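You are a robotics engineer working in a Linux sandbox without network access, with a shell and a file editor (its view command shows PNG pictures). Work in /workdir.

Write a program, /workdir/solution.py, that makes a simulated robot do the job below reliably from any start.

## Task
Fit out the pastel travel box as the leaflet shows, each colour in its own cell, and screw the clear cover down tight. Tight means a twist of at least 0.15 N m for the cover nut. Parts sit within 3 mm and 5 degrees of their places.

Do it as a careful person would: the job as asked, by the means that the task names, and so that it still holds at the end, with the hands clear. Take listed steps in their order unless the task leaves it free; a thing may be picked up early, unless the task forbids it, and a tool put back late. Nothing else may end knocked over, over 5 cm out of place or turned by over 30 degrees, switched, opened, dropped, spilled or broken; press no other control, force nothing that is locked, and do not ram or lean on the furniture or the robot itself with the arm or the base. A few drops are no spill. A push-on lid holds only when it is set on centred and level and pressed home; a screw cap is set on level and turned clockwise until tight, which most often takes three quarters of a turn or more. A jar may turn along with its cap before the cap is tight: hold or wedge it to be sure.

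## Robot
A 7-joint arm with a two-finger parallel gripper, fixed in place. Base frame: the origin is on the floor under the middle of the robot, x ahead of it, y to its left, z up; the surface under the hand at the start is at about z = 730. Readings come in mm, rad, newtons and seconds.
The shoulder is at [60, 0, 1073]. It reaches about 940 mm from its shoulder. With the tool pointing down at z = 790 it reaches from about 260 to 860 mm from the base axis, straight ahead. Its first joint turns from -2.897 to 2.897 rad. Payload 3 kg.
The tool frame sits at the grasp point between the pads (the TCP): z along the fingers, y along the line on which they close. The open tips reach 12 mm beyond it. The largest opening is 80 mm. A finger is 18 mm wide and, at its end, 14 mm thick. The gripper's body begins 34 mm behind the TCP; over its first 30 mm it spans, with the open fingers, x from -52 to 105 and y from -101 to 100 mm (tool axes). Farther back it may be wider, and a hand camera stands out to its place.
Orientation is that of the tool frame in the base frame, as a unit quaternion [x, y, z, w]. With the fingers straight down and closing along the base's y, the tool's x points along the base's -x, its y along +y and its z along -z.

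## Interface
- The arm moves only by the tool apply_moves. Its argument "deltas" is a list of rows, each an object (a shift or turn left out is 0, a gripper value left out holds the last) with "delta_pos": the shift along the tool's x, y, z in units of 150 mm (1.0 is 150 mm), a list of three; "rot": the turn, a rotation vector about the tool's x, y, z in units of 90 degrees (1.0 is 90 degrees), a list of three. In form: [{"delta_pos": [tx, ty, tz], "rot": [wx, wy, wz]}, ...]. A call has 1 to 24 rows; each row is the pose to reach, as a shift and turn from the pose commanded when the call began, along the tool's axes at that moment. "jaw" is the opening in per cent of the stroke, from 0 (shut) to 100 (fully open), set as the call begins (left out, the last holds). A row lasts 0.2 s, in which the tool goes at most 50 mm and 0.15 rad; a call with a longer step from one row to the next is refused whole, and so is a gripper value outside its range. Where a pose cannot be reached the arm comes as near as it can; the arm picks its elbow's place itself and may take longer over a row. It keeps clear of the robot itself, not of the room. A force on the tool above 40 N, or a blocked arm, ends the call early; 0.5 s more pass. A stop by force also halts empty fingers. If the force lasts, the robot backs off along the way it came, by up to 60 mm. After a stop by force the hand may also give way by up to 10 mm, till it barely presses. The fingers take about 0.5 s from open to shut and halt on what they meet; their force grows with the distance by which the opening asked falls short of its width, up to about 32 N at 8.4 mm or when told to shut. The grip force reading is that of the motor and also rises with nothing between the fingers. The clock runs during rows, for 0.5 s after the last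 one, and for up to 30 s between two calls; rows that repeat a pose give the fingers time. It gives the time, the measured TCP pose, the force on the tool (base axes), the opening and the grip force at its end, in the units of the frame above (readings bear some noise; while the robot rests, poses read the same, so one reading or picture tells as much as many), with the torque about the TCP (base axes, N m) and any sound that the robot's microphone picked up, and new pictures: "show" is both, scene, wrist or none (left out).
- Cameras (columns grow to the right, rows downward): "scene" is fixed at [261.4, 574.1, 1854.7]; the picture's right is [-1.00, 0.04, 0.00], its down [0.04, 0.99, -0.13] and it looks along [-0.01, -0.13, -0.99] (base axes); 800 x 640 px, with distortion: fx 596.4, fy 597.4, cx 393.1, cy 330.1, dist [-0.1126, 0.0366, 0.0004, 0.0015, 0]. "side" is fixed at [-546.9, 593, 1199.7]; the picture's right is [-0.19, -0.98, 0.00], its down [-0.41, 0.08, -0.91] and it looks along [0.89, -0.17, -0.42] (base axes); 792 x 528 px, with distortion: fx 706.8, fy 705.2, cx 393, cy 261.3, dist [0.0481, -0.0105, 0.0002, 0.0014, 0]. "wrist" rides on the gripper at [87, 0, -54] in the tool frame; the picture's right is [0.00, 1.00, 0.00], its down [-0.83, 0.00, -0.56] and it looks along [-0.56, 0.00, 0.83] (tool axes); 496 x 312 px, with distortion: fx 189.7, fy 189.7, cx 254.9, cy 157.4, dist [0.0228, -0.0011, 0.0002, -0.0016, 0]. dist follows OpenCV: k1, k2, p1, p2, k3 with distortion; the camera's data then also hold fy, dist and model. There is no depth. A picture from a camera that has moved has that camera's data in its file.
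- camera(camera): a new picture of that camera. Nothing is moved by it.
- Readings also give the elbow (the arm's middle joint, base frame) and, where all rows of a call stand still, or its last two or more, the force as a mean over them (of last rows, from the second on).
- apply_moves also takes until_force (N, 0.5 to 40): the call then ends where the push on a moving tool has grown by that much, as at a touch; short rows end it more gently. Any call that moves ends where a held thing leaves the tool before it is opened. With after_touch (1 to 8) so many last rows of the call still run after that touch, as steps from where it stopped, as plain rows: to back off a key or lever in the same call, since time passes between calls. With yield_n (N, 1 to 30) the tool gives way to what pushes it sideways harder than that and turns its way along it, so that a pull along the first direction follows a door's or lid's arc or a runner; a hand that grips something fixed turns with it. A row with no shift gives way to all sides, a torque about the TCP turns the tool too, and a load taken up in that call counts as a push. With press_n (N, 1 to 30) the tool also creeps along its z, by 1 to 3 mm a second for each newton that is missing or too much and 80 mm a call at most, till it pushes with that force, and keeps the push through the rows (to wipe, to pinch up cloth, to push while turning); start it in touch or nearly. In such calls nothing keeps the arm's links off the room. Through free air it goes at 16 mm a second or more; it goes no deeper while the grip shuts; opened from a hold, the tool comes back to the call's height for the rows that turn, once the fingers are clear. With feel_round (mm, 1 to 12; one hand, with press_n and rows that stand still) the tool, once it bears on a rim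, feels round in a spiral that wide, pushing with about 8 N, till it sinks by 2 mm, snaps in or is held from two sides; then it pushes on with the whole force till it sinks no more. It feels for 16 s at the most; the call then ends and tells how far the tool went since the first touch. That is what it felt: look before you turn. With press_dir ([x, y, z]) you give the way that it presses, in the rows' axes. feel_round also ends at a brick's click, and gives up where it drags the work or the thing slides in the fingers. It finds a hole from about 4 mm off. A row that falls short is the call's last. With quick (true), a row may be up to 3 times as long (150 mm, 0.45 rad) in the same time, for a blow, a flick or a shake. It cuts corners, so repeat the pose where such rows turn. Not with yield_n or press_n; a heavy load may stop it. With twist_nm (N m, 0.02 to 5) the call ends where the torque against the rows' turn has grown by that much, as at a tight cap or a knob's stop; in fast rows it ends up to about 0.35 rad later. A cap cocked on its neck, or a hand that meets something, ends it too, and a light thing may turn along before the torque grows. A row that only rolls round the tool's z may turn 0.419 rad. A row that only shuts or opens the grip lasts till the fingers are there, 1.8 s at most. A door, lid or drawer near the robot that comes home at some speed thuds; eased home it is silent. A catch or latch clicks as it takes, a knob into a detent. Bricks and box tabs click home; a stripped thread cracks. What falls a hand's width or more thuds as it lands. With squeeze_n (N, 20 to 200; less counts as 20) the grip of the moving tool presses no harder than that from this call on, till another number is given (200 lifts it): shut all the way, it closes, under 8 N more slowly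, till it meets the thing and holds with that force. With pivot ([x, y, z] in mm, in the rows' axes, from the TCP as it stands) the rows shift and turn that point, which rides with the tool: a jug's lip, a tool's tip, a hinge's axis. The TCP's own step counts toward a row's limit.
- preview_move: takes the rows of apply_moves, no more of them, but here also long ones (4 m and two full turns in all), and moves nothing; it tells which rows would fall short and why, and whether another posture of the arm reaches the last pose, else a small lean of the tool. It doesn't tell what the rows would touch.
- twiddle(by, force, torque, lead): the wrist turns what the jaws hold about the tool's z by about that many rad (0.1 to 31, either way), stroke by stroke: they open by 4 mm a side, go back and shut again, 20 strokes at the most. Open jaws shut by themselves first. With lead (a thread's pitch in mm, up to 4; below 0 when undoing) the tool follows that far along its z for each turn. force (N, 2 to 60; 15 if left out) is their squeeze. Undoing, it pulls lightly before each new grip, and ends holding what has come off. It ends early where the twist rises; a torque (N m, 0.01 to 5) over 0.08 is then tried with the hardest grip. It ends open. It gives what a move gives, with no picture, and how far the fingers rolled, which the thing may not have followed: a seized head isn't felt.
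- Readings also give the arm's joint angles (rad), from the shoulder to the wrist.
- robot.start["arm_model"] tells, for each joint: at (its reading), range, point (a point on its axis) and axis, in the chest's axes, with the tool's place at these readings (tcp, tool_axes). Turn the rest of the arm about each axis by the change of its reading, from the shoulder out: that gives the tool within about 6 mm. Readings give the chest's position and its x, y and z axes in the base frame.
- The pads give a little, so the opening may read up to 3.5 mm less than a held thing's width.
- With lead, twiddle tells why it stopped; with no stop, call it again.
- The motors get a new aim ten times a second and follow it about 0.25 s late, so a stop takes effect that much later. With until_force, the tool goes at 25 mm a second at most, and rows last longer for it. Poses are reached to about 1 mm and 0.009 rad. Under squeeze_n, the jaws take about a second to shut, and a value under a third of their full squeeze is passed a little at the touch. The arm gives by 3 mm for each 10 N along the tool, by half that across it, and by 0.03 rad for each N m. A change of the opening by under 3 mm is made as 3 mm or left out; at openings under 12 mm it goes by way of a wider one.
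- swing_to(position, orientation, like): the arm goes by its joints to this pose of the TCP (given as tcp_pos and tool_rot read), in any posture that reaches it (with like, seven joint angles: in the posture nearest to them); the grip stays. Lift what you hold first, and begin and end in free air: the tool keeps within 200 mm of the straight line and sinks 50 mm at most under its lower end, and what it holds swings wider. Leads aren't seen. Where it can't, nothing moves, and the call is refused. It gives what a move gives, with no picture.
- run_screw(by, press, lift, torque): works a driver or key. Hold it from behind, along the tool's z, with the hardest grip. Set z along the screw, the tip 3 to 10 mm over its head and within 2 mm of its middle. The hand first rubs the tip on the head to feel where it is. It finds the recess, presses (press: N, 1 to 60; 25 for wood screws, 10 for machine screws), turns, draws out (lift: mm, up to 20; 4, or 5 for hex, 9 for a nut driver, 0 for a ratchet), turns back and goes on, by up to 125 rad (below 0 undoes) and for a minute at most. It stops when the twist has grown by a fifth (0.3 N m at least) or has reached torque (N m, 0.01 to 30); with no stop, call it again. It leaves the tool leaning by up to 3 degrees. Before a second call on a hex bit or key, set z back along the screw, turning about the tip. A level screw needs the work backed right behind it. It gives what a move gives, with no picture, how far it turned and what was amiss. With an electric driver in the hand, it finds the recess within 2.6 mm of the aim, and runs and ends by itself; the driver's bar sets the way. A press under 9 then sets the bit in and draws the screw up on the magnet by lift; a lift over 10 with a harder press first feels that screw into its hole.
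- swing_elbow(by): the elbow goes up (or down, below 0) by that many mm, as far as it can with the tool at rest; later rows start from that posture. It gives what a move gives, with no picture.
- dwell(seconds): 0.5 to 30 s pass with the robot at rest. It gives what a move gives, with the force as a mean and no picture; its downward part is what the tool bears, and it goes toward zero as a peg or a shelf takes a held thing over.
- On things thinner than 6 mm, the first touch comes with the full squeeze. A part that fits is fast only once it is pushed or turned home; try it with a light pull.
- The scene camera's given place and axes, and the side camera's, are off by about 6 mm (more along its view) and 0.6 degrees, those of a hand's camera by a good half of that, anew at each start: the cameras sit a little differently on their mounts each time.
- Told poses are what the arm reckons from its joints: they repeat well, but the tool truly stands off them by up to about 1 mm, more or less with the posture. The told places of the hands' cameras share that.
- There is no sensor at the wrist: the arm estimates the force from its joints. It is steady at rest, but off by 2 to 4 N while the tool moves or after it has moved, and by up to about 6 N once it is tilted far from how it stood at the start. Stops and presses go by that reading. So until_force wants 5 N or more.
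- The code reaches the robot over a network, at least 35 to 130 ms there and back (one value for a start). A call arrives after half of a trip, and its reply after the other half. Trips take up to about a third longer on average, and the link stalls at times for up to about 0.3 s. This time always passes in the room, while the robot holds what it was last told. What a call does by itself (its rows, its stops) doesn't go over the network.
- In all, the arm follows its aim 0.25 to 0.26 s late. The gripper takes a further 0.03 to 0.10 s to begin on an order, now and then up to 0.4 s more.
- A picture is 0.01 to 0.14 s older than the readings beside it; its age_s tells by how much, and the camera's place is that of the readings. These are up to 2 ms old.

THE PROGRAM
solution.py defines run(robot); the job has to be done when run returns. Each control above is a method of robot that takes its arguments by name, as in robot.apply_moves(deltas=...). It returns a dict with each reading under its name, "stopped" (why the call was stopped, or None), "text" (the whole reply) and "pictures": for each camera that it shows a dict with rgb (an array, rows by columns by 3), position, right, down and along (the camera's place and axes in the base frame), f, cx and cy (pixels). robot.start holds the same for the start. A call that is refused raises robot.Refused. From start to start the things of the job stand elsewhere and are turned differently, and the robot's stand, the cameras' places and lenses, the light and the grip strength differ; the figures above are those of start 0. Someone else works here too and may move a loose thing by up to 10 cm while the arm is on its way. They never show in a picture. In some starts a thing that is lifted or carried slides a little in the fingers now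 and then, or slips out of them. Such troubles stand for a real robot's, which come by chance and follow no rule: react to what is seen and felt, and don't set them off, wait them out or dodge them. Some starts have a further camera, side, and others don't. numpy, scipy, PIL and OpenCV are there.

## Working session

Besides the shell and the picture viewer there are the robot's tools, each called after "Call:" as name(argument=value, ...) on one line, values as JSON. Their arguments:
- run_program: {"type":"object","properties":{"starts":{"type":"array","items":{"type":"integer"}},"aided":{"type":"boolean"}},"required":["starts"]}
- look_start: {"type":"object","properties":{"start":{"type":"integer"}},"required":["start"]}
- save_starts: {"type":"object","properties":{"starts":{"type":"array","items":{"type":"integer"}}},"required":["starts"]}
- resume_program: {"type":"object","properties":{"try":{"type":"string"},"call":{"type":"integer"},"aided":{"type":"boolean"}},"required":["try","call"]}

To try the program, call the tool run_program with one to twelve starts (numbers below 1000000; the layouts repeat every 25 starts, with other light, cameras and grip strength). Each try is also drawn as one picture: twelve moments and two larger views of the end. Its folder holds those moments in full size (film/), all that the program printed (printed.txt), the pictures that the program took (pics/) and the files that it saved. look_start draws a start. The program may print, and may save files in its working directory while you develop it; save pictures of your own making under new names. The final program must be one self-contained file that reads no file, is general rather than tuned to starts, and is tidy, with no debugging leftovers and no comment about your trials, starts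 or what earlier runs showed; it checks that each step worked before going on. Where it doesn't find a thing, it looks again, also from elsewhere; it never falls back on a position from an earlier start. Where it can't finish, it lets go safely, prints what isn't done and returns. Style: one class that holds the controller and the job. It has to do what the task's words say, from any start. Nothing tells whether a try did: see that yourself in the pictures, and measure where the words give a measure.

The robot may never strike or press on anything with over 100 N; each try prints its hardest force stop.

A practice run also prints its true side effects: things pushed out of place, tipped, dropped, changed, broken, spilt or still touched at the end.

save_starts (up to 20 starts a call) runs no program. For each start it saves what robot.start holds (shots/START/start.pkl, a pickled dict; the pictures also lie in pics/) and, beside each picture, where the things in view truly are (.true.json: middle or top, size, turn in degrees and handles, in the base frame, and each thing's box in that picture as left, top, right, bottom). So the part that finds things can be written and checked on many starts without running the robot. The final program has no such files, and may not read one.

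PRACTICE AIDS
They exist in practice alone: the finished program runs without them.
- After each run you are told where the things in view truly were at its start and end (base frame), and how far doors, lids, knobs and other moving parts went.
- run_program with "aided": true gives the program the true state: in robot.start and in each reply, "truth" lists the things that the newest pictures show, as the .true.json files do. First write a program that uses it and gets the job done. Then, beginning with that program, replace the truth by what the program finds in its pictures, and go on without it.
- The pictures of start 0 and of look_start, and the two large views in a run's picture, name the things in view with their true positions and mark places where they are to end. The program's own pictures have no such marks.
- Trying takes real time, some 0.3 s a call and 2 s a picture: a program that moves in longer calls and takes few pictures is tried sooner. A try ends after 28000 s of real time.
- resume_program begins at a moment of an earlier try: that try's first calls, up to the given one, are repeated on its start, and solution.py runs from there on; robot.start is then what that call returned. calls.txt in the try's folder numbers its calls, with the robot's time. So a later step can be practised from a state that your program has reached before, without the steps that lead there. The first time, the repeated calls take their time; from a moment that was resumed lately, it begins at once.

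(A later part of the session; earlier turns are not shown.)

```bash
cd /workdir; cat src/a_geometry.py src/c_motion.py
```

```text
"""Fit out the pastel travel box and screw its clear cover down.

Lengths are in mm and angles in degrees. Poses are 4 x 4 matrices in the base frame.
The box's own frame has its origin under the middle of the body, x along it and the handle at -y.
The bench's frame lies on the middle of the mat, with the leaflet at +y.
A solid is a pair of a pose and half sizes.
"""
from itertools import product
from types import SimpleNamespace

import cv2
import numpy as np
from numpy.linalg import inv, norm
from scipy.ndimage import maximum_filter
from scipy.optimize import linear_sum_assignment
from scipy.spatial.transform import Rotation

UP = np.array([0.0, 0.0, 1.0])
CORNERS = np.array(list(product((-1, 1), repeat=3)), float)
CELL = 2  # mm per pixel of a plan


def shift(x=0.0, y=0.0, z=0.0):
    pose = np.eye(4)
    pose[:3, 3] = x, y, z
    return pose


def spin(vector):
    """The pose that turns by a rotation vector given in degrees."""
    pose = np.eye(4)
    pose[:3, :3] = cv2.Rodrigues(np.radians(np.asarray(vector, float)))[0]
    return pose


def turn(axis, angle):
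    return spin(np.eye(3)["xyz".index(axis)] * angle)


def nudge(step):
    return shift(*step[:3]) @ spin(step[3:6])


def rotation_of(pose):
    return Rotation.from_matrix(pose[:3, :3]).as_rotvec(degrees=True)


def is_small(change, distance, angle):
    return norm(change[:3, 3]) < distance and norm(rotation_of(change)) < angle


def carry(pose, points):
    return np.asarray(points, float) @ pose[:3, :3].T + pose[:3, 3]


def unit(vectors):
    return vectors / (norm(vectors, axis=-1, keepdims=True) + 1e-12)


def wrap(angle, period=360):
    return (angle + period / 2) % period - period / 2


def azimuth(vector):
    return np.degrees(np.arctan2(vector[1], vector[0]))


def angle_between(a, b):
    return np.degrees(np.arctan2(norm(np.cross(a, b)), np.dot(a, b)))


def swing(a, b):
    """The shortest rotation vector that takes direction a to direction b."""
    return unit(np.cross(a, b)) * angle_between(a, b)


def uprighting(pose):
    """The quarter turns about a pose's x that bring its z nearest to upright."""
    return turn("x", 90 * round(np.arctan2(-pose[2, 1], pose[2, 2]) / (np.pi / 2)))


def likeliest(fits):
    """Of pairs of a pose and its quality, the best."""
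    return max(fits, key=lambda fit: fit[1])


def block(xs, ys, zs, pose=np.eye(4)):
    bounds = np.array([xs, ys, zs], float)
    return pose @ shift(*bounds.mean(1)), np.ptp(bounds, axis=1) / 2


def moved(pose, solids):
    return [(pose @ place, half) for place, half in solids]


def gaps(first, second):
    """For each pair of solids, their widest separation along any axis; below 0 they overlap."""
    (pose_a, half_a), (pose_b, half_b) = ([np.array(column) for column in zip(*s)] for s in (first, second))
    axes_a, axes_b = np.broadcast_arrays(pose_a[:, None, :3, :3].swapaxes(2, 3),
                                         pose_b[None, :, :3, :3].swapaxes(2, 3))
    crossed = np.cross(axes_a[:, :, :, None], axes_b[:, :, None]).reshape(len(first), len(second), 9, 3)
    axes = np.concatenate([axes_a, axes_b, unit(crossed + 1e-6 * UP)], 2)
    apart = abs(axes @ (pose_a[:, None, :3, 3:] - pose_b[None, :, :3, 3:]))
    apart -= abs(axes @ axes_a.swapaxes(2, 3)) @ half_a[:, None, :, None]
    apart -= abs(axes @ axes_b.swapaxes(2, 3)) @ half_b[None, :, :, None]
    return apart.max((2, 3))


def hidden(eye, points, solids):
    """Which points lie behind or inside one of the solids, seen from the eye."""
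    blocked = np.zeros(points.shape[:-1], bool)
    for pose, half in solids:
        origin = (eye - pose[:3, 3]) @ pose[:3, :3]
        slope = 1 / ((points - eye) @ pose[:3, :3] + 1e-9)
        middle, extent = -origin * slope, (half - 0.3) * abs(slope)
        enter, leave = (middle - extent).max(-1), (middle + extent).min(-1)
        blocked |= (enter < leave) & (enter < 1) & (leave > 0)
    return blocked


def taps(image, yaw, xs, ys):
    """Copies of a plan, each shifted to bring one point of a turned grid onto the origin."""
    points = np.rint(carry(turn("z", yaw), [(x, y, 0) for x in xs for y in ys])[:, :2] / CELL).astype(int)
    rim = abs(points).max()
    padded, (height, width) = np.pad(image, rim), image.shape
    return np.array([padded[y:y + height, x:x + width] for x, y in points + rim])


def rectangle(half_x, half_y):
    return [(half_x, -half_y), (half_x, half_y), (-half_x, half_y), (-half_x, -half_y)]


def circle(radius, sides=24):
    angles = np.arange(sides) * 2 * np.pi / sides
    return radius * np.c_[np.cos(angles), np.sin(angles)]


def prism(outline, low, high, cap, pose=np.eye(4)):
    """Samples along the convex edges of a prism with an anticlockwise outline.

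    Each holds a point, the edge's direction, the vectors across its two faces and their normals.
    Short edges are sampled more densely, so that they count too.
    """
    def steps(length):
        count = max(1, round(np.sqrt(length * 2.5) - 1))
        return (np.arange(count) + 0.5) / count * length

    corners, rise, samples = np.c_[outline, np.zeros(len(outline))], UP * (high - low), []
    for before, here, after in zip(np.roll(corners, 1, 0), corners, np.roll(corners, -1, 0)):
        arriving, leaving = unit(here - before), unit(after - here)
        out = np.cross(leaving, UP)
        for step in steps(norm(after - here)):
            samples.append([here + leaving * step + UP * high, leaving, -out * cap, -rise, UP, out])
            samples.append([here + leaving * step + UP * low, leaving, -out * cap, rise, -UP, out])
        if np.cross(arriving, leaving)[2] > 0:
            samples += [[here + UP * (low + step), UP, before - here, after - here, np.cross(arriving, UP), out]
                        for step in steps(high - low)]
    samples = np.array(samples) @ pose[:3, :3].T
    samples[:, 0] += pose[:3, 3]
    return samples


def marking(outline, pose):
    """Samples along the border of a flat shape."""
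    samples = prism(outline, 0, 0, 100, pose)
    samples = samples[samples[:, 4] @ pose[:3, 2] > 0.5]
    samples[:, 5] = -samples[:, 4]
    return samples


def notched(half_x, half_y, places, depth):
    """One long side of an outline, from -x to +x, with notches 5 mm wide."""
    side = [(-half_x, half_y)]
    for x in places:
        side += [(x - 2.5, half_y), (x - 2.5, half_y + depth), (x + 2.5, half_y + depth), (x + 2.5, half_y)]
    return side + [(half_x, half_y)]


class BoxFitter:
    """Drives the arm, finds the parts with the cameras and does the job."""

    def __init__(self, robot):
        self.robot = robot
        chest = shift(*robot.start["chest position"])
        chest[:3, :3] = np.transpose(robot.start["chest axes"])
        self.shoulder = carry(chest, robot.start["arm_model"]["point"][1])
        self.random = np.random.default_rng(0)
        self.lens, self.white = np.eye(4), np.ones(3)
        self.box = self.bench = None
        self.steps, self.parts, self.failed_grasps = leaflet_steps(), [], []
        self.held = self.grip = self.dropped = None
        self.note(robot.start)
        self.aim = self.tool.copy()

    # ---- the arm ----

    def note(self, reply):
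        self.tool = shift(*reply["tcp_pos"])
        self.tool[:3, :3] = Rotation.from_quat(reply["tool_rot"]).as_matrix()
        self.width, self.force = reply["width"], np.array(reply["ft_force"])
        self.joints = np.array(reply["joint angles"])
        return reply

    def stands_at(self, pose, distance, angle):
        return is_small(inv(pose) @ self.tool, distance, angle)

    def follow(self, path, **options):
        """Run through the poses; tell why the arm stopped early, if it did."""
        for first in range(0, len(path), 24):
            rows = path[first:first + 24]
            steps = [inv(self.aim) @ pose for pose in rows]
            deltas = [{"delta_pos": list(step[:3, 3] / 150), "rot": list(rotation_of(step) / 90)} for step in steps]
            stopped = self.note(self.robot.apply_moves(deltas=deltas, **options))["stopped"]
            if stopped or not self.stands_at(rows[-1], 8, 4):
                line = [a + (b - a) * t for a, b in zip([self.aim] + rows, rows) for t in np.linspace(0, 1, 41)]
                self.aim = min(line, key=lambda pose: norm((pose - self.tool) * (20, 20, 20, 1)))
                self.aim[:3, :3] = Rotation.from_matrix(self.aim[:3, :3]).as_matrix()
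                if not self.stands_at(self.aim, 3, 2):
                    self.aim = self.tool.copy()
                return stopped or "the arm fell short"
            self.aim = rows[-1]
        return None

    def attitude(self, pose):
        """The tool's lean, its bearing from the shoulder, and its heading within the wrist's range."""
        lean = swing(-UP, pose[:3, 2])
        bearing = azimuth(pose[:3, 3] - self.shoulder)
        return lean, bearing, (azimuth((spin(-lean) @ pose)[:3, 0]) - bearing - 45) % 360 + 45

    def line(self, start, end, step=40):
        """Rows along a straight line that turn the wrist the way round that it can go."""
        (lean_a, bearing_a, heading_a), (lean_b, bearing_b, heading_b) = self.attitude(start), self.attitude(end)
        yaw = heading_b - heading_a + wrap(bearing_b - bearing_a)
        way = end[:3, 3] - start[:3, 3]
        count = int(max(norm(way) / step, np.hypot(abs(yaw) * 1.05, norm(lean_b - lean_a) * 1.2) / 7.5)) + 1
        return [shift(*(start[:3, 3] + way * t)) @ spin(lean_a + (lean_b - lean_a) * t)
                @ turn("z", bearing_a + heading_a + yaw * t) @ DOWN for t in np.arange(1, count + 1) / count]

    def move(self, goal, step=40, **options):
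        return self.follow(self.line(self.aim, goal, step), **options)

    def set_jaws(self, opening):
        """Work the fingers; a stop by force halts them, so they are told again."""
        for _ in range(3):
            if not self.follow([self.aim] * 2, jaw=opening / 0.8):
                return

    def reaches(self, pose):
        wrist = pose[:3, 3] - 207 * pose[:3, 2] - self.shoulder
        stretch = np.hypot(wrist @ pose[:3, 2], norm(wrist @ pose[:3, :2]) - 88)
        return stretch < 700 and norm((pose[:3, 3] - self.shoulder)[:2]) > 270 and 72 < self.attitude(pose)[2] < 378

    def strain(self, pose):
        """How much too far the fingers point away from the robot, which stretches its wrist."""
        return max(0, pose[:2, 2] @ unit((pose[:3, 3] - self.shoulder)[:2]) - 0.3)

    def hand(self, opening):
        """The solids of the hand in the tool's frame: finger tips, finger roots, body, camera, wrist."""
        inner = opening / 2
        fingers = [block((-9, 9), (side * inner, side * (inner + thickness)), span)
                   for thickness, span in ((14, (-12, 12)), (26, (-36, -12))) for side in (1, -1)]
        return fingers + [block((-19, 19), (-94, 94), (-60, -34)), block((-24, 24), (-101, 101), (-66, -41)),
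                          block((-30, 30), (-98, 98), (-100, -66)), block((-52, 0), (-17, 17), (-85, -39)),
                          block((20, 106), (-15, 15), (-110, -40)), block((-55, 55), (-55, 55), (-290, -100))]

    def tip_height(self, pose, opening):
        """How far over the mat the lowest corner of the fingers is."""
        corners = [carry(finger, CORNERS * half) for finger, half in moved(pose, self.hand(opening)[:2])]
        return np.min(corners, (0, 1))[2] - self.bench[2, 3]

    def contents(self):
        """The solids of the box and of the parts fitted so far, in the box's frame."""
        return BOX.solids + [solid for step in self.steps if step.done for solid in moved(step.place, step.kind.solids)]

    def fixtures(self):
        return moved(self.bench, LEAFLET.solids) + moved(self.box, self.contents())

    def loose_parts(self, spared=None):
        return [part for part in self.parts if part is not self.held and part is not spared]

    def scenery(self, spared=None):
        """All that can hide a thing."""
        return self.fixtures() + [solid for part in self.loose_parts(spared) for solid in moved(part.pose, part.kind.solids)]

    def obstacles(self, spared=None):
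        return self.scenery(spared) + moved(self.bench, MAT.solids + HOLDERS)

    def room(self, poses, opening, obstacles):
        """The empty hand's least gap to the obstacles; that of its body counts for less than that of the tips."""
        hand = self.hand(opening)
        least = np.min([gaps(moved(pose, hand), obstacles).min(1) for pose in poses], 0)
        return min(least[:2].min(), least[2:].min() - 1.5)

    def clearance(self, poses, opening, obstacles):
        """The least gap between the hand, with what it holds, and the obstacles."""
        hand = self.hand(opening) + (moved(self.grip, self.held.kind.solids) if self.held else [])
        return min(gaps(moved(pose, hand), obstacles).min() for pose in poses)

    def travel(self, goal, opening=None):
        """Go to a pose in free air: directly, or else higher up and along the lane in front of the leaflet."""
        def lifted(pose, height, lane=np.inf):
            x, y, z = carry(inv(self.bench), pose[:3, 3])
            return shift(*(self.bench[:3, :3] @ [0, min(y, lane) - y, max(z, height) - z])) @ pose

        routes = [[]] + [[lifted(self.aim, z), lifted(goal, z)] for z in (75, 110)]
        routes += [[lifted(self.aim, z, 130), lifted(self.aim, z, y), lifted(goal, z, y), lifted(goal, z, 130)]
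                   for z, y in ((110, 50), (110, -10), (170, -50))]
        obstacles, width = self.obstacles(), self.width if opening is None else opening
        wanted = min(14, self.clearance([self.aim, goal], width, obstacles) - 1)
        best, widest = None, -np.inf
        for route in routes:
            stops = [self.aim] + route + [goal]
            path = [row for a, b in zip(stops, stops[1:]) for row in self.line(a, b)]
            gap = self.clearance(path, width, obstacles)
            if gap > widest:
                best, widest = path, gap
            if gap >= wanted:
                break
        if widest < min(0, self.clearance([self.aim], width, obstacles) - 1):
            raise Trouble("there is no free way for the hand")
        stopped = self.follow(best + [goal], **({} if opening is None else {"jaw": opening / 0.8}))
        if stopped:
            raise Trouble(f"the way was cut short ({stopped})")
        self.settle(goal)

    def swing_to(self, pose, joints):
        """Go to a pose by the joints, in the posture nearest to the given angles."""
        try:
            self.note(self.robot.swing_to(position=list(pose[:3, 3]), like=list(joints),
                                          orientation=list(Rotation.from_matrix(pose[:3, :3]).as_quat())))
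        except self.robot.Refused:
            self.aim = self.tool.copy()

    def settle(self, goal):
        """Keep the elbow up, and the arm's aim where the tool is."""
        if abs(self.joints[2]) > 0.5:
            self.note(self.robot.swing_elbow(by=200))
        if not self.stands_at(goal, 1.1, 0.55):
            self.swing_to(goal, self.joints)

    def unwind(self):
        """Where work near the base has wound the shoulder round, turn it back with the hand high up."""
        if abs(self.joints[2]) > 1.2:
            self.move(shift(z=TABLE_Z + 350 - self.aim[2, 3]) @ self.aim)
            self.swing_to(self.aim, [np.radians(self.attitude(self.aim)[1]), 0, 0, *self.joints[3:]])

    def rise(self, height):
        """Go straight up, then turn the wrist away from the end of its range."""
        self.follow([shift(z=z) @ self.aim for z in np.linspace(0, height, int(height / 15) + 2)[1:]])
        roll = np.degrees(np.clip(self.joints[6], -2.6, 1) - self.joints[6])
        if roll:
            self.follow([self.aim @ turn("z", roll * t / 10) for t in range(1, 11)])
```

```bash
cd /workdir; cat src/e_box.py src/f_parts.py
```

```text
    def find_box(self):
        """Find the box and the leaflet, and calibrate the hand camera on the box."""
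        for angle in (0, 20, -40, 60, -80):
            self.move(shift(z=max(0, 1100 - self.aim[2, 3]) if angle else 0) @ self.aim, jaw=100)
            self.move(turn("z", angle) @ self.aim)
            score, pose = max((self.spot_box(self.look(name)) for name in ("scene", "wrist")), key=lambda s: s[0])
            if score < 0.5:
                continue
            if pose[:3, 1] @ (pose[:3, 3] - self.shoulder) < 0:
                pose = pose @ turn("z", 180)
            self.box = self.bench = pose
            if self.calibrate():
                return
        raise Trouble("the box is not to be seen")

    def calibrate(self):
        self.travel(self.bench @ shift(0, -30, 200) @ turn("z", -90) @ DOWN)
        views = [self.look()]
        score, pose = self.spot_box(views[0])
        if score < 0.5:
            return False
        pose = pose @ turn("z", 180 * (pose[:3, 0] @ self.bench[:3, 0] < 0))
        self.box, _ = self.fit(BOX, pose, views, (8, 8, 3, 0, 0, 3), moved(pose, BOX.solids), 400)
        self.bench, _ = self.fit(LEAFLET, self.box, views, (15, 15, 0, 0, 0, 3), starts=400)
        for x, y, yaw, pitch, roll in ((0, 0, -90, 20, 0), (0, 0, -90, 0, 18), (0, 0, -90, 0, -18),
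                                       (-40, -10, -45, 10, 0), (-60, 0, 0, 10, 0), (0, 20, -90, -15, 0),
                                       (40, -10, -135, 10, 0), (60, 0, -175, 10, 0), (0, 0, -90, 0, 0)):
            goal = self.box @ shift(x, y, 115) @ turn("z", yaw) @ DOWN @ spin((roll, pitch, 0))
            if self.reaches(goal):
                self.travel(goal)
                views.append(self.look())
        self.box, _ = self.fit(BOX, self.box, views, (3, 3, 3, 0, 0, 1), self.fixtures(), 60, (2, 2, 4, 0.4, 0.4, 0.4))
        self.box[2, 3] = self.feel_height(self.box @ shift(z=FLOOR) @ turn("z", -90) @ DOWN) - FLOOR
        self.box, quality = self.fit(BOX, self.box, views, (1, 1, 0, 0, 0, 0.3), self.fixtures(), 20,
                                     (1.5, 1.5, 1.5, 0.3, 0.3, 0.3))
        self.bench[2, 3] = self.box[2, 3]
        self.bench, _ = self.fit(LEAFLET, self.bench, views, (3, 3, 0, 0, 0, 1), moved(self.box, BOX.solids))
        floor = np.median(self.colours(views, self.box @ shift(z=FLOOR), (110, 35)), 0)
        self.white = floor / floor.mean()
        if self.handle_showing(self.box @ turn("z", 180), views) > self.handle_showing(self.box, views) + 0.2:
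            self.box = self.box @ turn("z", 180)
        return quality > 0.5

    def handle_showing(self, pose, views):
        """How much brass is seen where the handle belongs."""
        return np.median(np.log(self.colours(views, pose @ shift(0, -83, 16), (35, 3)) + 15) @ WARM)

    def feel_height(self, spot):
        """Touch a level surface with the shut fingers and give its height."""
        self.travel(spot @ shift(z=-45), opening=0)
        self.move(spot @ shift(z=-22))
        if not self.move(spot, 2, until_force=5):
            raise Trouble("there is no surface where one was seen")
        self.follow([self.aim @ shift(z=1.5)] * 2)
        height = self.tool[2, 3] - 12
        self.move(spot @ shift(z=-70))
        self.set_jaws(80)
        return height

    def fit_box(self, pose, view, spread):
        """Fit the box with its dividers near a pose; the edges have to agree both along it and across it."""
        edges = [marking(rectangle(step.kind.half[0] - 5, 2), step.place @ shift(z=8))
                 for step in self.steps if step.done and step.kind in DIVIDERS]
        x, y, z = abs(BOX.edges[:, 0]).T
        edges = np.concatenate(edges + [BOX.edges[(x > 159) | (y > 66) | (z == RIM)]]) if edges else BOX.edges
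        solids = moved(pose, self.contents())
        solids += moved(self.tool @ self.grip, self.held.kind.solids) if self.held else []
        whole, across = (SimpleNamespace(tone=WARM, edges=e) for e in (edges, edges[abs(edges[:, 1, 0]) < 0.5]))
        pose, quality = self.fit(whole, pose, [view], (spread, spread, 0, 0, 0, spread / 2), solids, 40 * spread)
        return pose, min(quality, self.fit(across, pose, [view], (0.3, 0.3, 0, 0, 0, 0), solids, 1)[1])

    def watch_box(self, stand, spread=3, opening=None):
        """Look from a pose that depends on the box and correct the box's pose, searching for it if it is gone."""
        for again in (False, True):
            if again:
                self.regain_box()
            self.travel(stand(), opening)
            view = self.look()
            pose, quality = self.fit_box(self.box, view, spread)
            if quality > 0.3:
                self.box = pose
                break
        return view

    def regain_box(self):
        """Look for the box from above, where it was and round about."""
        for yaw, height in ((-90, 260), (0, 300), (-150, 330)):
            self.travel(self.vantage(self.box[:3, 3], yaw, height))
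            view = self.look()
            spotted = self.spot_box(view)[1]
            spotted = spotted @ turn("z", 180 * (spotted[:3, 0] @ self.box[:3, 0] < 0))
            pose, quality = likeliest(self.fit_box(guess, view, 6) for guess in (self.box, spotted))
            if quality > 0.35:
                self.box = pose
                return
        raise Trouble("the box is not to be seen")

    def vantage(self, target, yaw, height):
        """A tool pose from which the hand camera looks down on a point, as steeply as can be."""
        obstacles = self.obstacles()
        for raised, turned, pitch in product((0, 50, 110), outward(180, 30), (20, 10, 0, -12, -25)):
            pose = self.bench @ turn("z", yaw + turned) @ DOWN @ turn("y", pitch)
            gaze = pose[:3, :3] @ [-0.375, 0, 0.927]
            pose[:3, 3] = target + gaze * (height + raised) / gaze[2] - pose[:3, :3] @ [87, 0, -54]
            if self.reaches(pose) and self.clearance([pose], self.width, obstacles) > 20:
                return pose
        raise Trouble("there is no place to look from")

    # ---- the loose parts ----

    def plan(self, views, level, xs, ys):
        """Fuse views on a level above the mat into plans of oriented edges, warm colour, pale wood and brightness."""
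        x, y = np.meshgrid(xs, ys)
        points = carry(self.bench, np.dstack([x, y, 0 * x + level]))
        sums, total = np.zeros((5,) + x.shape, np.float32), 1e-3
        for view in views:
            image, valid = self.plan_view(view, self.bench @ shift(z=level), xs, ys,
                                          moved(self.bench, LEAFLET.solids[:1]))
            weight = cv2.erode(np.uint8(valid), np.ones((3, 3))) * unit(points - self.eye(view)[:3, 3])[..., 2] ** 4
            logs = np.log(image / self.white + 15, dtype=np.float32)
            light = logs.mean(2, keepdims=True)
            tones = np.dstack([light, 2 * (logs - light)]) / 8
            square = ((cv2.Sobel(tones, -1, 1, 0) + 1j * cv2.Sobel(tones, -1, 0, 1)) ** 2).sum(2)
            edge = square / (abs(square) + 0.06 * np.sqrt(abs(square)) + 1e-9)
            warm = np.clip((logs @ WARM - 0.12) / 0.25, 0, 1)
            pale = np.clip((logs @ (0, 1, -1) - abs(logs @ (1, -1, 0) - 0.07) - 0.04) / 0.08, 0, 1)
            sums += weight * np.array([edge.real, edge.imag, warm, pale, light[..., 0]])
            total = total + weight
        return sums / total

    @staticmethod
    def likeness(kind, plans, yaw, in_box):
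        """How much the plans look like a part turned by yaw, at every place."""
        cosines, sines, warm, pale, light = plans
        if kind is PASTEL:
            end, side = kind.half[[0, 2]] - (1, 0.5)
            edge = cosines * np.cos(np.radians(2 * yaw), dtype="f") + sines * np.sin(np.radians(2 * yaw), dtype="f")
            sides = np.array([-taps(edge, yaw, np.linspace(6 - end, end - 6, 7), [y]).mean(0) for y in (-side, side)]
                             + [taps(edge, yaw, [x], (-4, 0, 4)).mean(0) for x in (-end, end)])
            clutter = taps(abs(edge), yaw, np.linspace(9 - end, end - 9, 6), [0]).mean(0)
            return (sides.mean(0) + sides.min(0)) / 2 - 0.3 * clutter
        if kind in DIVIDERS:
            end, wood = kind.half[0], pale if in_box else warm
            line = taps(wood, yaw, np.arange(6 - end, end - 4, 8), [0])
            flanks = [taps(wood, yaw, np.arange(6 - end, end - 4, 16), [y]).mean(0) for y in (-16, 16)]
            beyond = taps(wood, yaw, (-end - 10, -end - 5, end + 5, end + 10), [0]).mean(0)
            return (line.min(0) + line.mean(0)) / 2 - 0.7 * np.maximum(*flanks) - 0.3 * beyond
        disc = cv2.blur(warm, (7, 7))
        disc = disc - (taps(disc, 0, (-17, 17), (-17, 17)).mean(0) + taps(disc, 45, (-17, 17), (-17, 17)).mean(0)) / 2
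        if kind is NUT:
            return disc
        ring = np.minimum(*(taps(light, angle, (-3.5, 3.5), (-3.5, 3.5)).min(0) for angle in (0, 45))) - light
        return np.clip(taps(maximum_filter(ring, 5), yaw, (-STUD_X, STUD_X), [0]).min(0) * 5, 0, 1) * disc

    def candidates(self, views, kinds, xs, ys, ground=0):
        """Rough poses of parts, the likeliest first: beside the box or, with a ground, that high up in it."""
        x, y = np.meshgrid(xs, ys)
        over_box = self.over_box(carry(self.bench, np.dstack([x, y, 0 * x])), 35 * (ground > 0))
        found = {kind.name: [] for kind in kinds}
        for level in {level for kind in kinds for level in kind.levels}:
            plans = self.plan(views, ground + level, xs, ys)
            plans[:3] *= ~over_box | (ground > 0)
            for kind in (kind for kind in kinds if level in kind.levels):
                best, yaws = np.zeros(x.shape), np.zeros(x.shape)
                for yaw in np.arange(0, 180, kind.yaw_step):
                    score = self.likeness(kind, plans, yaw, ground > 0)
                    yaws[score > best] = yaw
                    best = np.maximum(best, score)
                peaks = (best == maximum_filter(best, 11)) & (best > 0.12) & (over_box == (ground > 0))
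                found[kind.name] += [(s, self.bench @ shift(u, v, ground + level - kind.rise) @ turn("z", yaw))
                                     for s, u, v, yaw in zip(best[peaks], x[peaks], y[peaks], yaws[peaks])]
        return {name: sorted(poses, key=lambda c: -c[0]) for name, poses in found.items()}

    def find_span(self, view, frame, half, play, breadth):
        """The best pair of edges along a frame's x with no edge between them: its score and its middle."""
        offsets = np.arange(-4 * (half + play + 2), 4 * (half + play + 2) + 1) / 4
        image = self.plan_view(view, frame @ shift(z=8), offsets, np.arange(-breadth, breadth + 0.1, 0.5))[0]
        logs = np.log(image + 15).mean(0)
        slopes = norm(np.gradient(2 * logs - logs.mean(1, keepdims=True), 0.25, axis=0), axis=1)
        edge = slopes / (slopes + 1)
        return max((edge[[i - h, i + h]].mean() + edge[[i - h, i + h]].min() - 2 * edge[i - h + 10:i + h - 9].max(), offsets[i])
                   for i in np.flatnonzero(abs(offsets) <= play) for h in range(int(4 * half) - 4, int(4 * half) + 3))

    def spot_in_cell(self, place, view):
        """The best match near a place for a pastel's top: its score and the pastel's pose."""
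        length, width, _ = PASTEL.half
        sides, y, yaw = max((*self.find_span(view, place @ turn("z", yaw + 90), width, 8, 18), yaw) for yaw in range(-18, 19))
        pose = place @ turn("z", yaw) @ shift(y=y)
        ends, x = self.find_span(view, pose, length, 6, 6)
        return min(sides, ends), pose @ shift(x)

    def over_box(self, points, margin=0):
        return (abs(carry(inv(self.box), points)[..., :2]) - margin < (164, 72)).all(-1)

    def facing_views(self, views, pose, count=4):
        """The views that show a place best."""
        def merit(view):
            way = pose[:3, 3] - self.eye(view)[:3, 3]
            return self.sight(view, carry(pose, CORNERS * 12))[1].mean() * -way[2] / norm(way) ** 2

        return [view for view in sorted(views, key=merit, reverse=True)[:count] if merit(view) > 0]

    def examine(self, kind, pose, views, solids):
        """Fit a part at a rough pose: level on the ground or, where that is doubtful, as else it may lie."""
        outside = abs(carry(inv(self.bench), pose[:3, 3])[0]) - MAT_X
        upright = shift(*pose[:3, 3]) @ turn("z", azimuth(pose[:3, 0]))
        quarters = [uprighting(pose) if kind in DIVIDERS or pose[2, 2] < -0.98 else np.eye(4)]
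        if kind is NUT and len(views) > 1:
            quarters = [np.eye(4), DOWN]
        fits = [(pose, 0)]
        for quarter in [] if self.over_box(pose[:3, 3]) else quarters:
            axes, level = abs(quarter[:3, :3]), upright @ inv(quarter)
            level[2, 3] = self.bench[2, 3] - MAT_STEP * (outside > 0) + axes[:, 2] @ kind.half
            spread = np.r_[axes @ (3, 3, 0.7), axes @ (0.3, 0.3, min(4, 200 / kind.half[0]) * (kind is not NUT))]
            fits.append(self.fit(kind, level, views, spread, solids))
        on_edge = abs(outside) < kind.half[0]
        if likeliest(fits)[1] < 0.5 or on_edge:
            handicap, freedom = 0.02 if on_edge else 0.08, min(6, 400 / kind.half[0])
            ground = self.bench[2, 3] - MAT_STEP * (outside > -kind.half[0])
            for guess in [pose] + [upright @ rest for rest in kind.rests]:
                other, agreement = self.fit(kind, guess, views, (3, 3, 4, 6, freedom, freedom), solids)
                if carry(other, kind.edges[:, 0])[:, 2].min() > ground - 3:
                    fits.append((other, agreement - handicap))
        best, quality = likeliest(fits)
        if kind is NUT and abs(best[2, 2]) < 0.98:
            best = best @ turn("z", azimuth(best[2]))
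        return best @ uprighting(best) if kind is PASTEL else best, quality

    def trace_cover(self, views):
        """Search the views from where the cover left the fingers for how it leans on the box: a score and its pose."""
        pose = shift(z=self.bench[2, 3] + RIM + 12 - self.dropped[2, 3]) @ self.dropped
        views, best = self.facing_views(views, pose, 6), (pose, 0)
        for pivot in self.random.choice((-STUD_X, 0, STUD_X), 60):
            jump = self.random.normal(size=6) * ((0, 0, 0, 4, 5, 2) if pivot else (6, 6, 8, 4, 5, 2))
            guess = best[0] @ shift(pivot) @ nudge(jump) @ shift(-pivot)
            best = likeliest([best, self.fit(COVER, guess, views, (5, 5, 5, 4, 2, 2), starts=60)])
        return best[::-1]

    def detect(self, kind, guesses, views, place):
        """Add to the known parts those of a kind that the views bear out, at lists of rough poses or at its place."""
        def examine(pose):
            return self.examine(kind, pose, self.facing_views(views, pose), taken)

        wanted = [step.colour for step in self.steps if step.kind is kind and not step.done]
        taken, found = self.scenery(), []
        occupied = [solid for solid in taken if solid[1] is not COVER.half] + moved(self.bench, HOLDERS) * (kind is NUT)
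        fits = [] if place is None else [(*examine(place @ shift(z=3)), 0.3, True)]
        for candidates in guesses:
            tried = []
            for score, pose in candidates:
                fresh = all(norm((pose - other)[:2, 3]) > 12 for other in tried) and len(tried) < len(wanted) + 5
                if fresh and gaps([(pose, np.array([2, 2, 1]))], occupied).min() > 0:
                    tried.append(pose)
                    fits.append((*examine(pose), score, False))
        for pose, quality, _, fitted in sorted(fits, key=lambda f: -f[1] - 0.3 * f[2]):
            free = fitted or gaps(moved(pose, kind.solids), taken).min() > -3
            if quality > 0.33 and free and self.has_hue(kind, pose, views):
                found.append(SimpleNamespace(kind=kind, pose=pose, quality=quality, colour=None))
                taken = taken + moved(pose, kind.solids)
        self.parts += self.name_colours(found, wanted, views) if kind is PASTEL else found[:len(wanted)]

    def name_colours(self, pastels, colours, views):
        """Match pastels with colours one to one, leaving out those that look like none."""
        misfits = np.array([[self.misfit(shade, colour) for colour in colours]
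                            for shade in (self.shade(PASTEL, part.pose, views) for part in pastels)]).reshape(-1, len(colours))
        costs = np.minimum(misfits, 0.5) - 0.6 * np.array([part.quality for part in pastels])[:, None]
        for row, column in zip(*linear_sum_assignment(costs)):
            pastels[row].colour = colours[column] if misfits[row, column] < 0.5 else None
        return [part for part in pastels if part.colour]

    @staticmethod
    def misfit(shade, colour):
        return norm((shade - SHADES[colour]) * (1, 0.7, 0.6))

    def look_at(self, spots, height):
        """Views of points from given headings, each from a little elsewhere than before."""
        views = []
        for point, yaw in spots:
            try:
                self.travel(self.vantage(point + self.random.uniform(-15, 15, 3), yaw, height))
                views.append(self.look())
            except Trouble:
                continue
        return views

    def survey(self, step=None):
        """Look over the whole bench and find the loose parts anew; look for a step's part in the box too."""
        spots = ([(x, 110, -90) for x in (0, 250, 430)] + [(x, -110, -90) for x in (430, 250, 0, -250, -480)]
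                 + [(x, 110, -90) for x in (-250, -480)] + [(x, 0, 0) for x in range(-540, 441, 140)])
        views = self.look_at([(carry(self.bench, (x, y, 10)), yaw) for x, y, yaw in spots], 230)
        self.bench, _ = self.fit(MAT, self.bench, views, (2, 1, 0, 0, 0, 0.3), self.fixtures(), 20)
        kinds = [kind for kind in KINDS if any(other.kind is kind and not other.done for other in self.steps)]
        candidates = self.candidates(views, kinds, np.arange(-660, 500, CELL), np.arange(-206, 290, CELL))
        guesses = {kind.name: [candidates[kind.name]] for kind in kinds}
        if step:
            close = self.look_at([(carry(self.box, (x, y, RIM)), yaw)
                                  for y, yaw in ((50, -90), (-50, 0)) for x in (-110, 0, 110)], 160)
            xs, ys = (np.arange(-230, 231, CELL) + middle for middle in (inv(self.bench) @ self.box)[:2, 3])
            guesses[step.kind.name] += [self.candidates(close, [step.kind], xs, ys, ground)[step.kind.name]
                                        for ground in (FLOOR, 20, RIM)]
            views += close
            if step.kind is COVER and self.dropped is not None:
                guesses[COVER.name].append([self.trace_cover(views)])
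        self.parts = []
        for kind in kinds:
            self.detect(kind, guesses[kind.name], views, self.box @ step.place if step and step.kind is kind else None)

    def shade(self, kind, pose, views):
        """Two measures of a part's hue, and its brightness against the ground round it."""
        shades, top = [], kind.half[2] * (kind not in DIVIDERS)
        for view in self.facing_views(views, pose):
            face = np.median(self.colours([view], pose @ shift(z=top), kind.half[:2] * 0.6), 0)
            ground = np.median(self.colours([view], pose @ shift(z=-top), (70, 70)), 0)
            red, green, blue = np.log(face / self.white + 10)
            shades.append([red - green, green - blue, np.log((face.max() + 10) / (ground.max() + 10))])
        return np.median(shades or [np.zeros(3)], 0)

    def has_hue(self, kind, pose, views):
        """Whether a divider or a nut has the colour of its material."""
        if not hasattr(kind, "hue"):
            return True
        hue = self.shade(kind, pose, views)[:2]
        return norm(hue) > 0.4 * norm(kind.hue) and abs(azimuth(hue) - azimuth(kind.hue)) < 15
```

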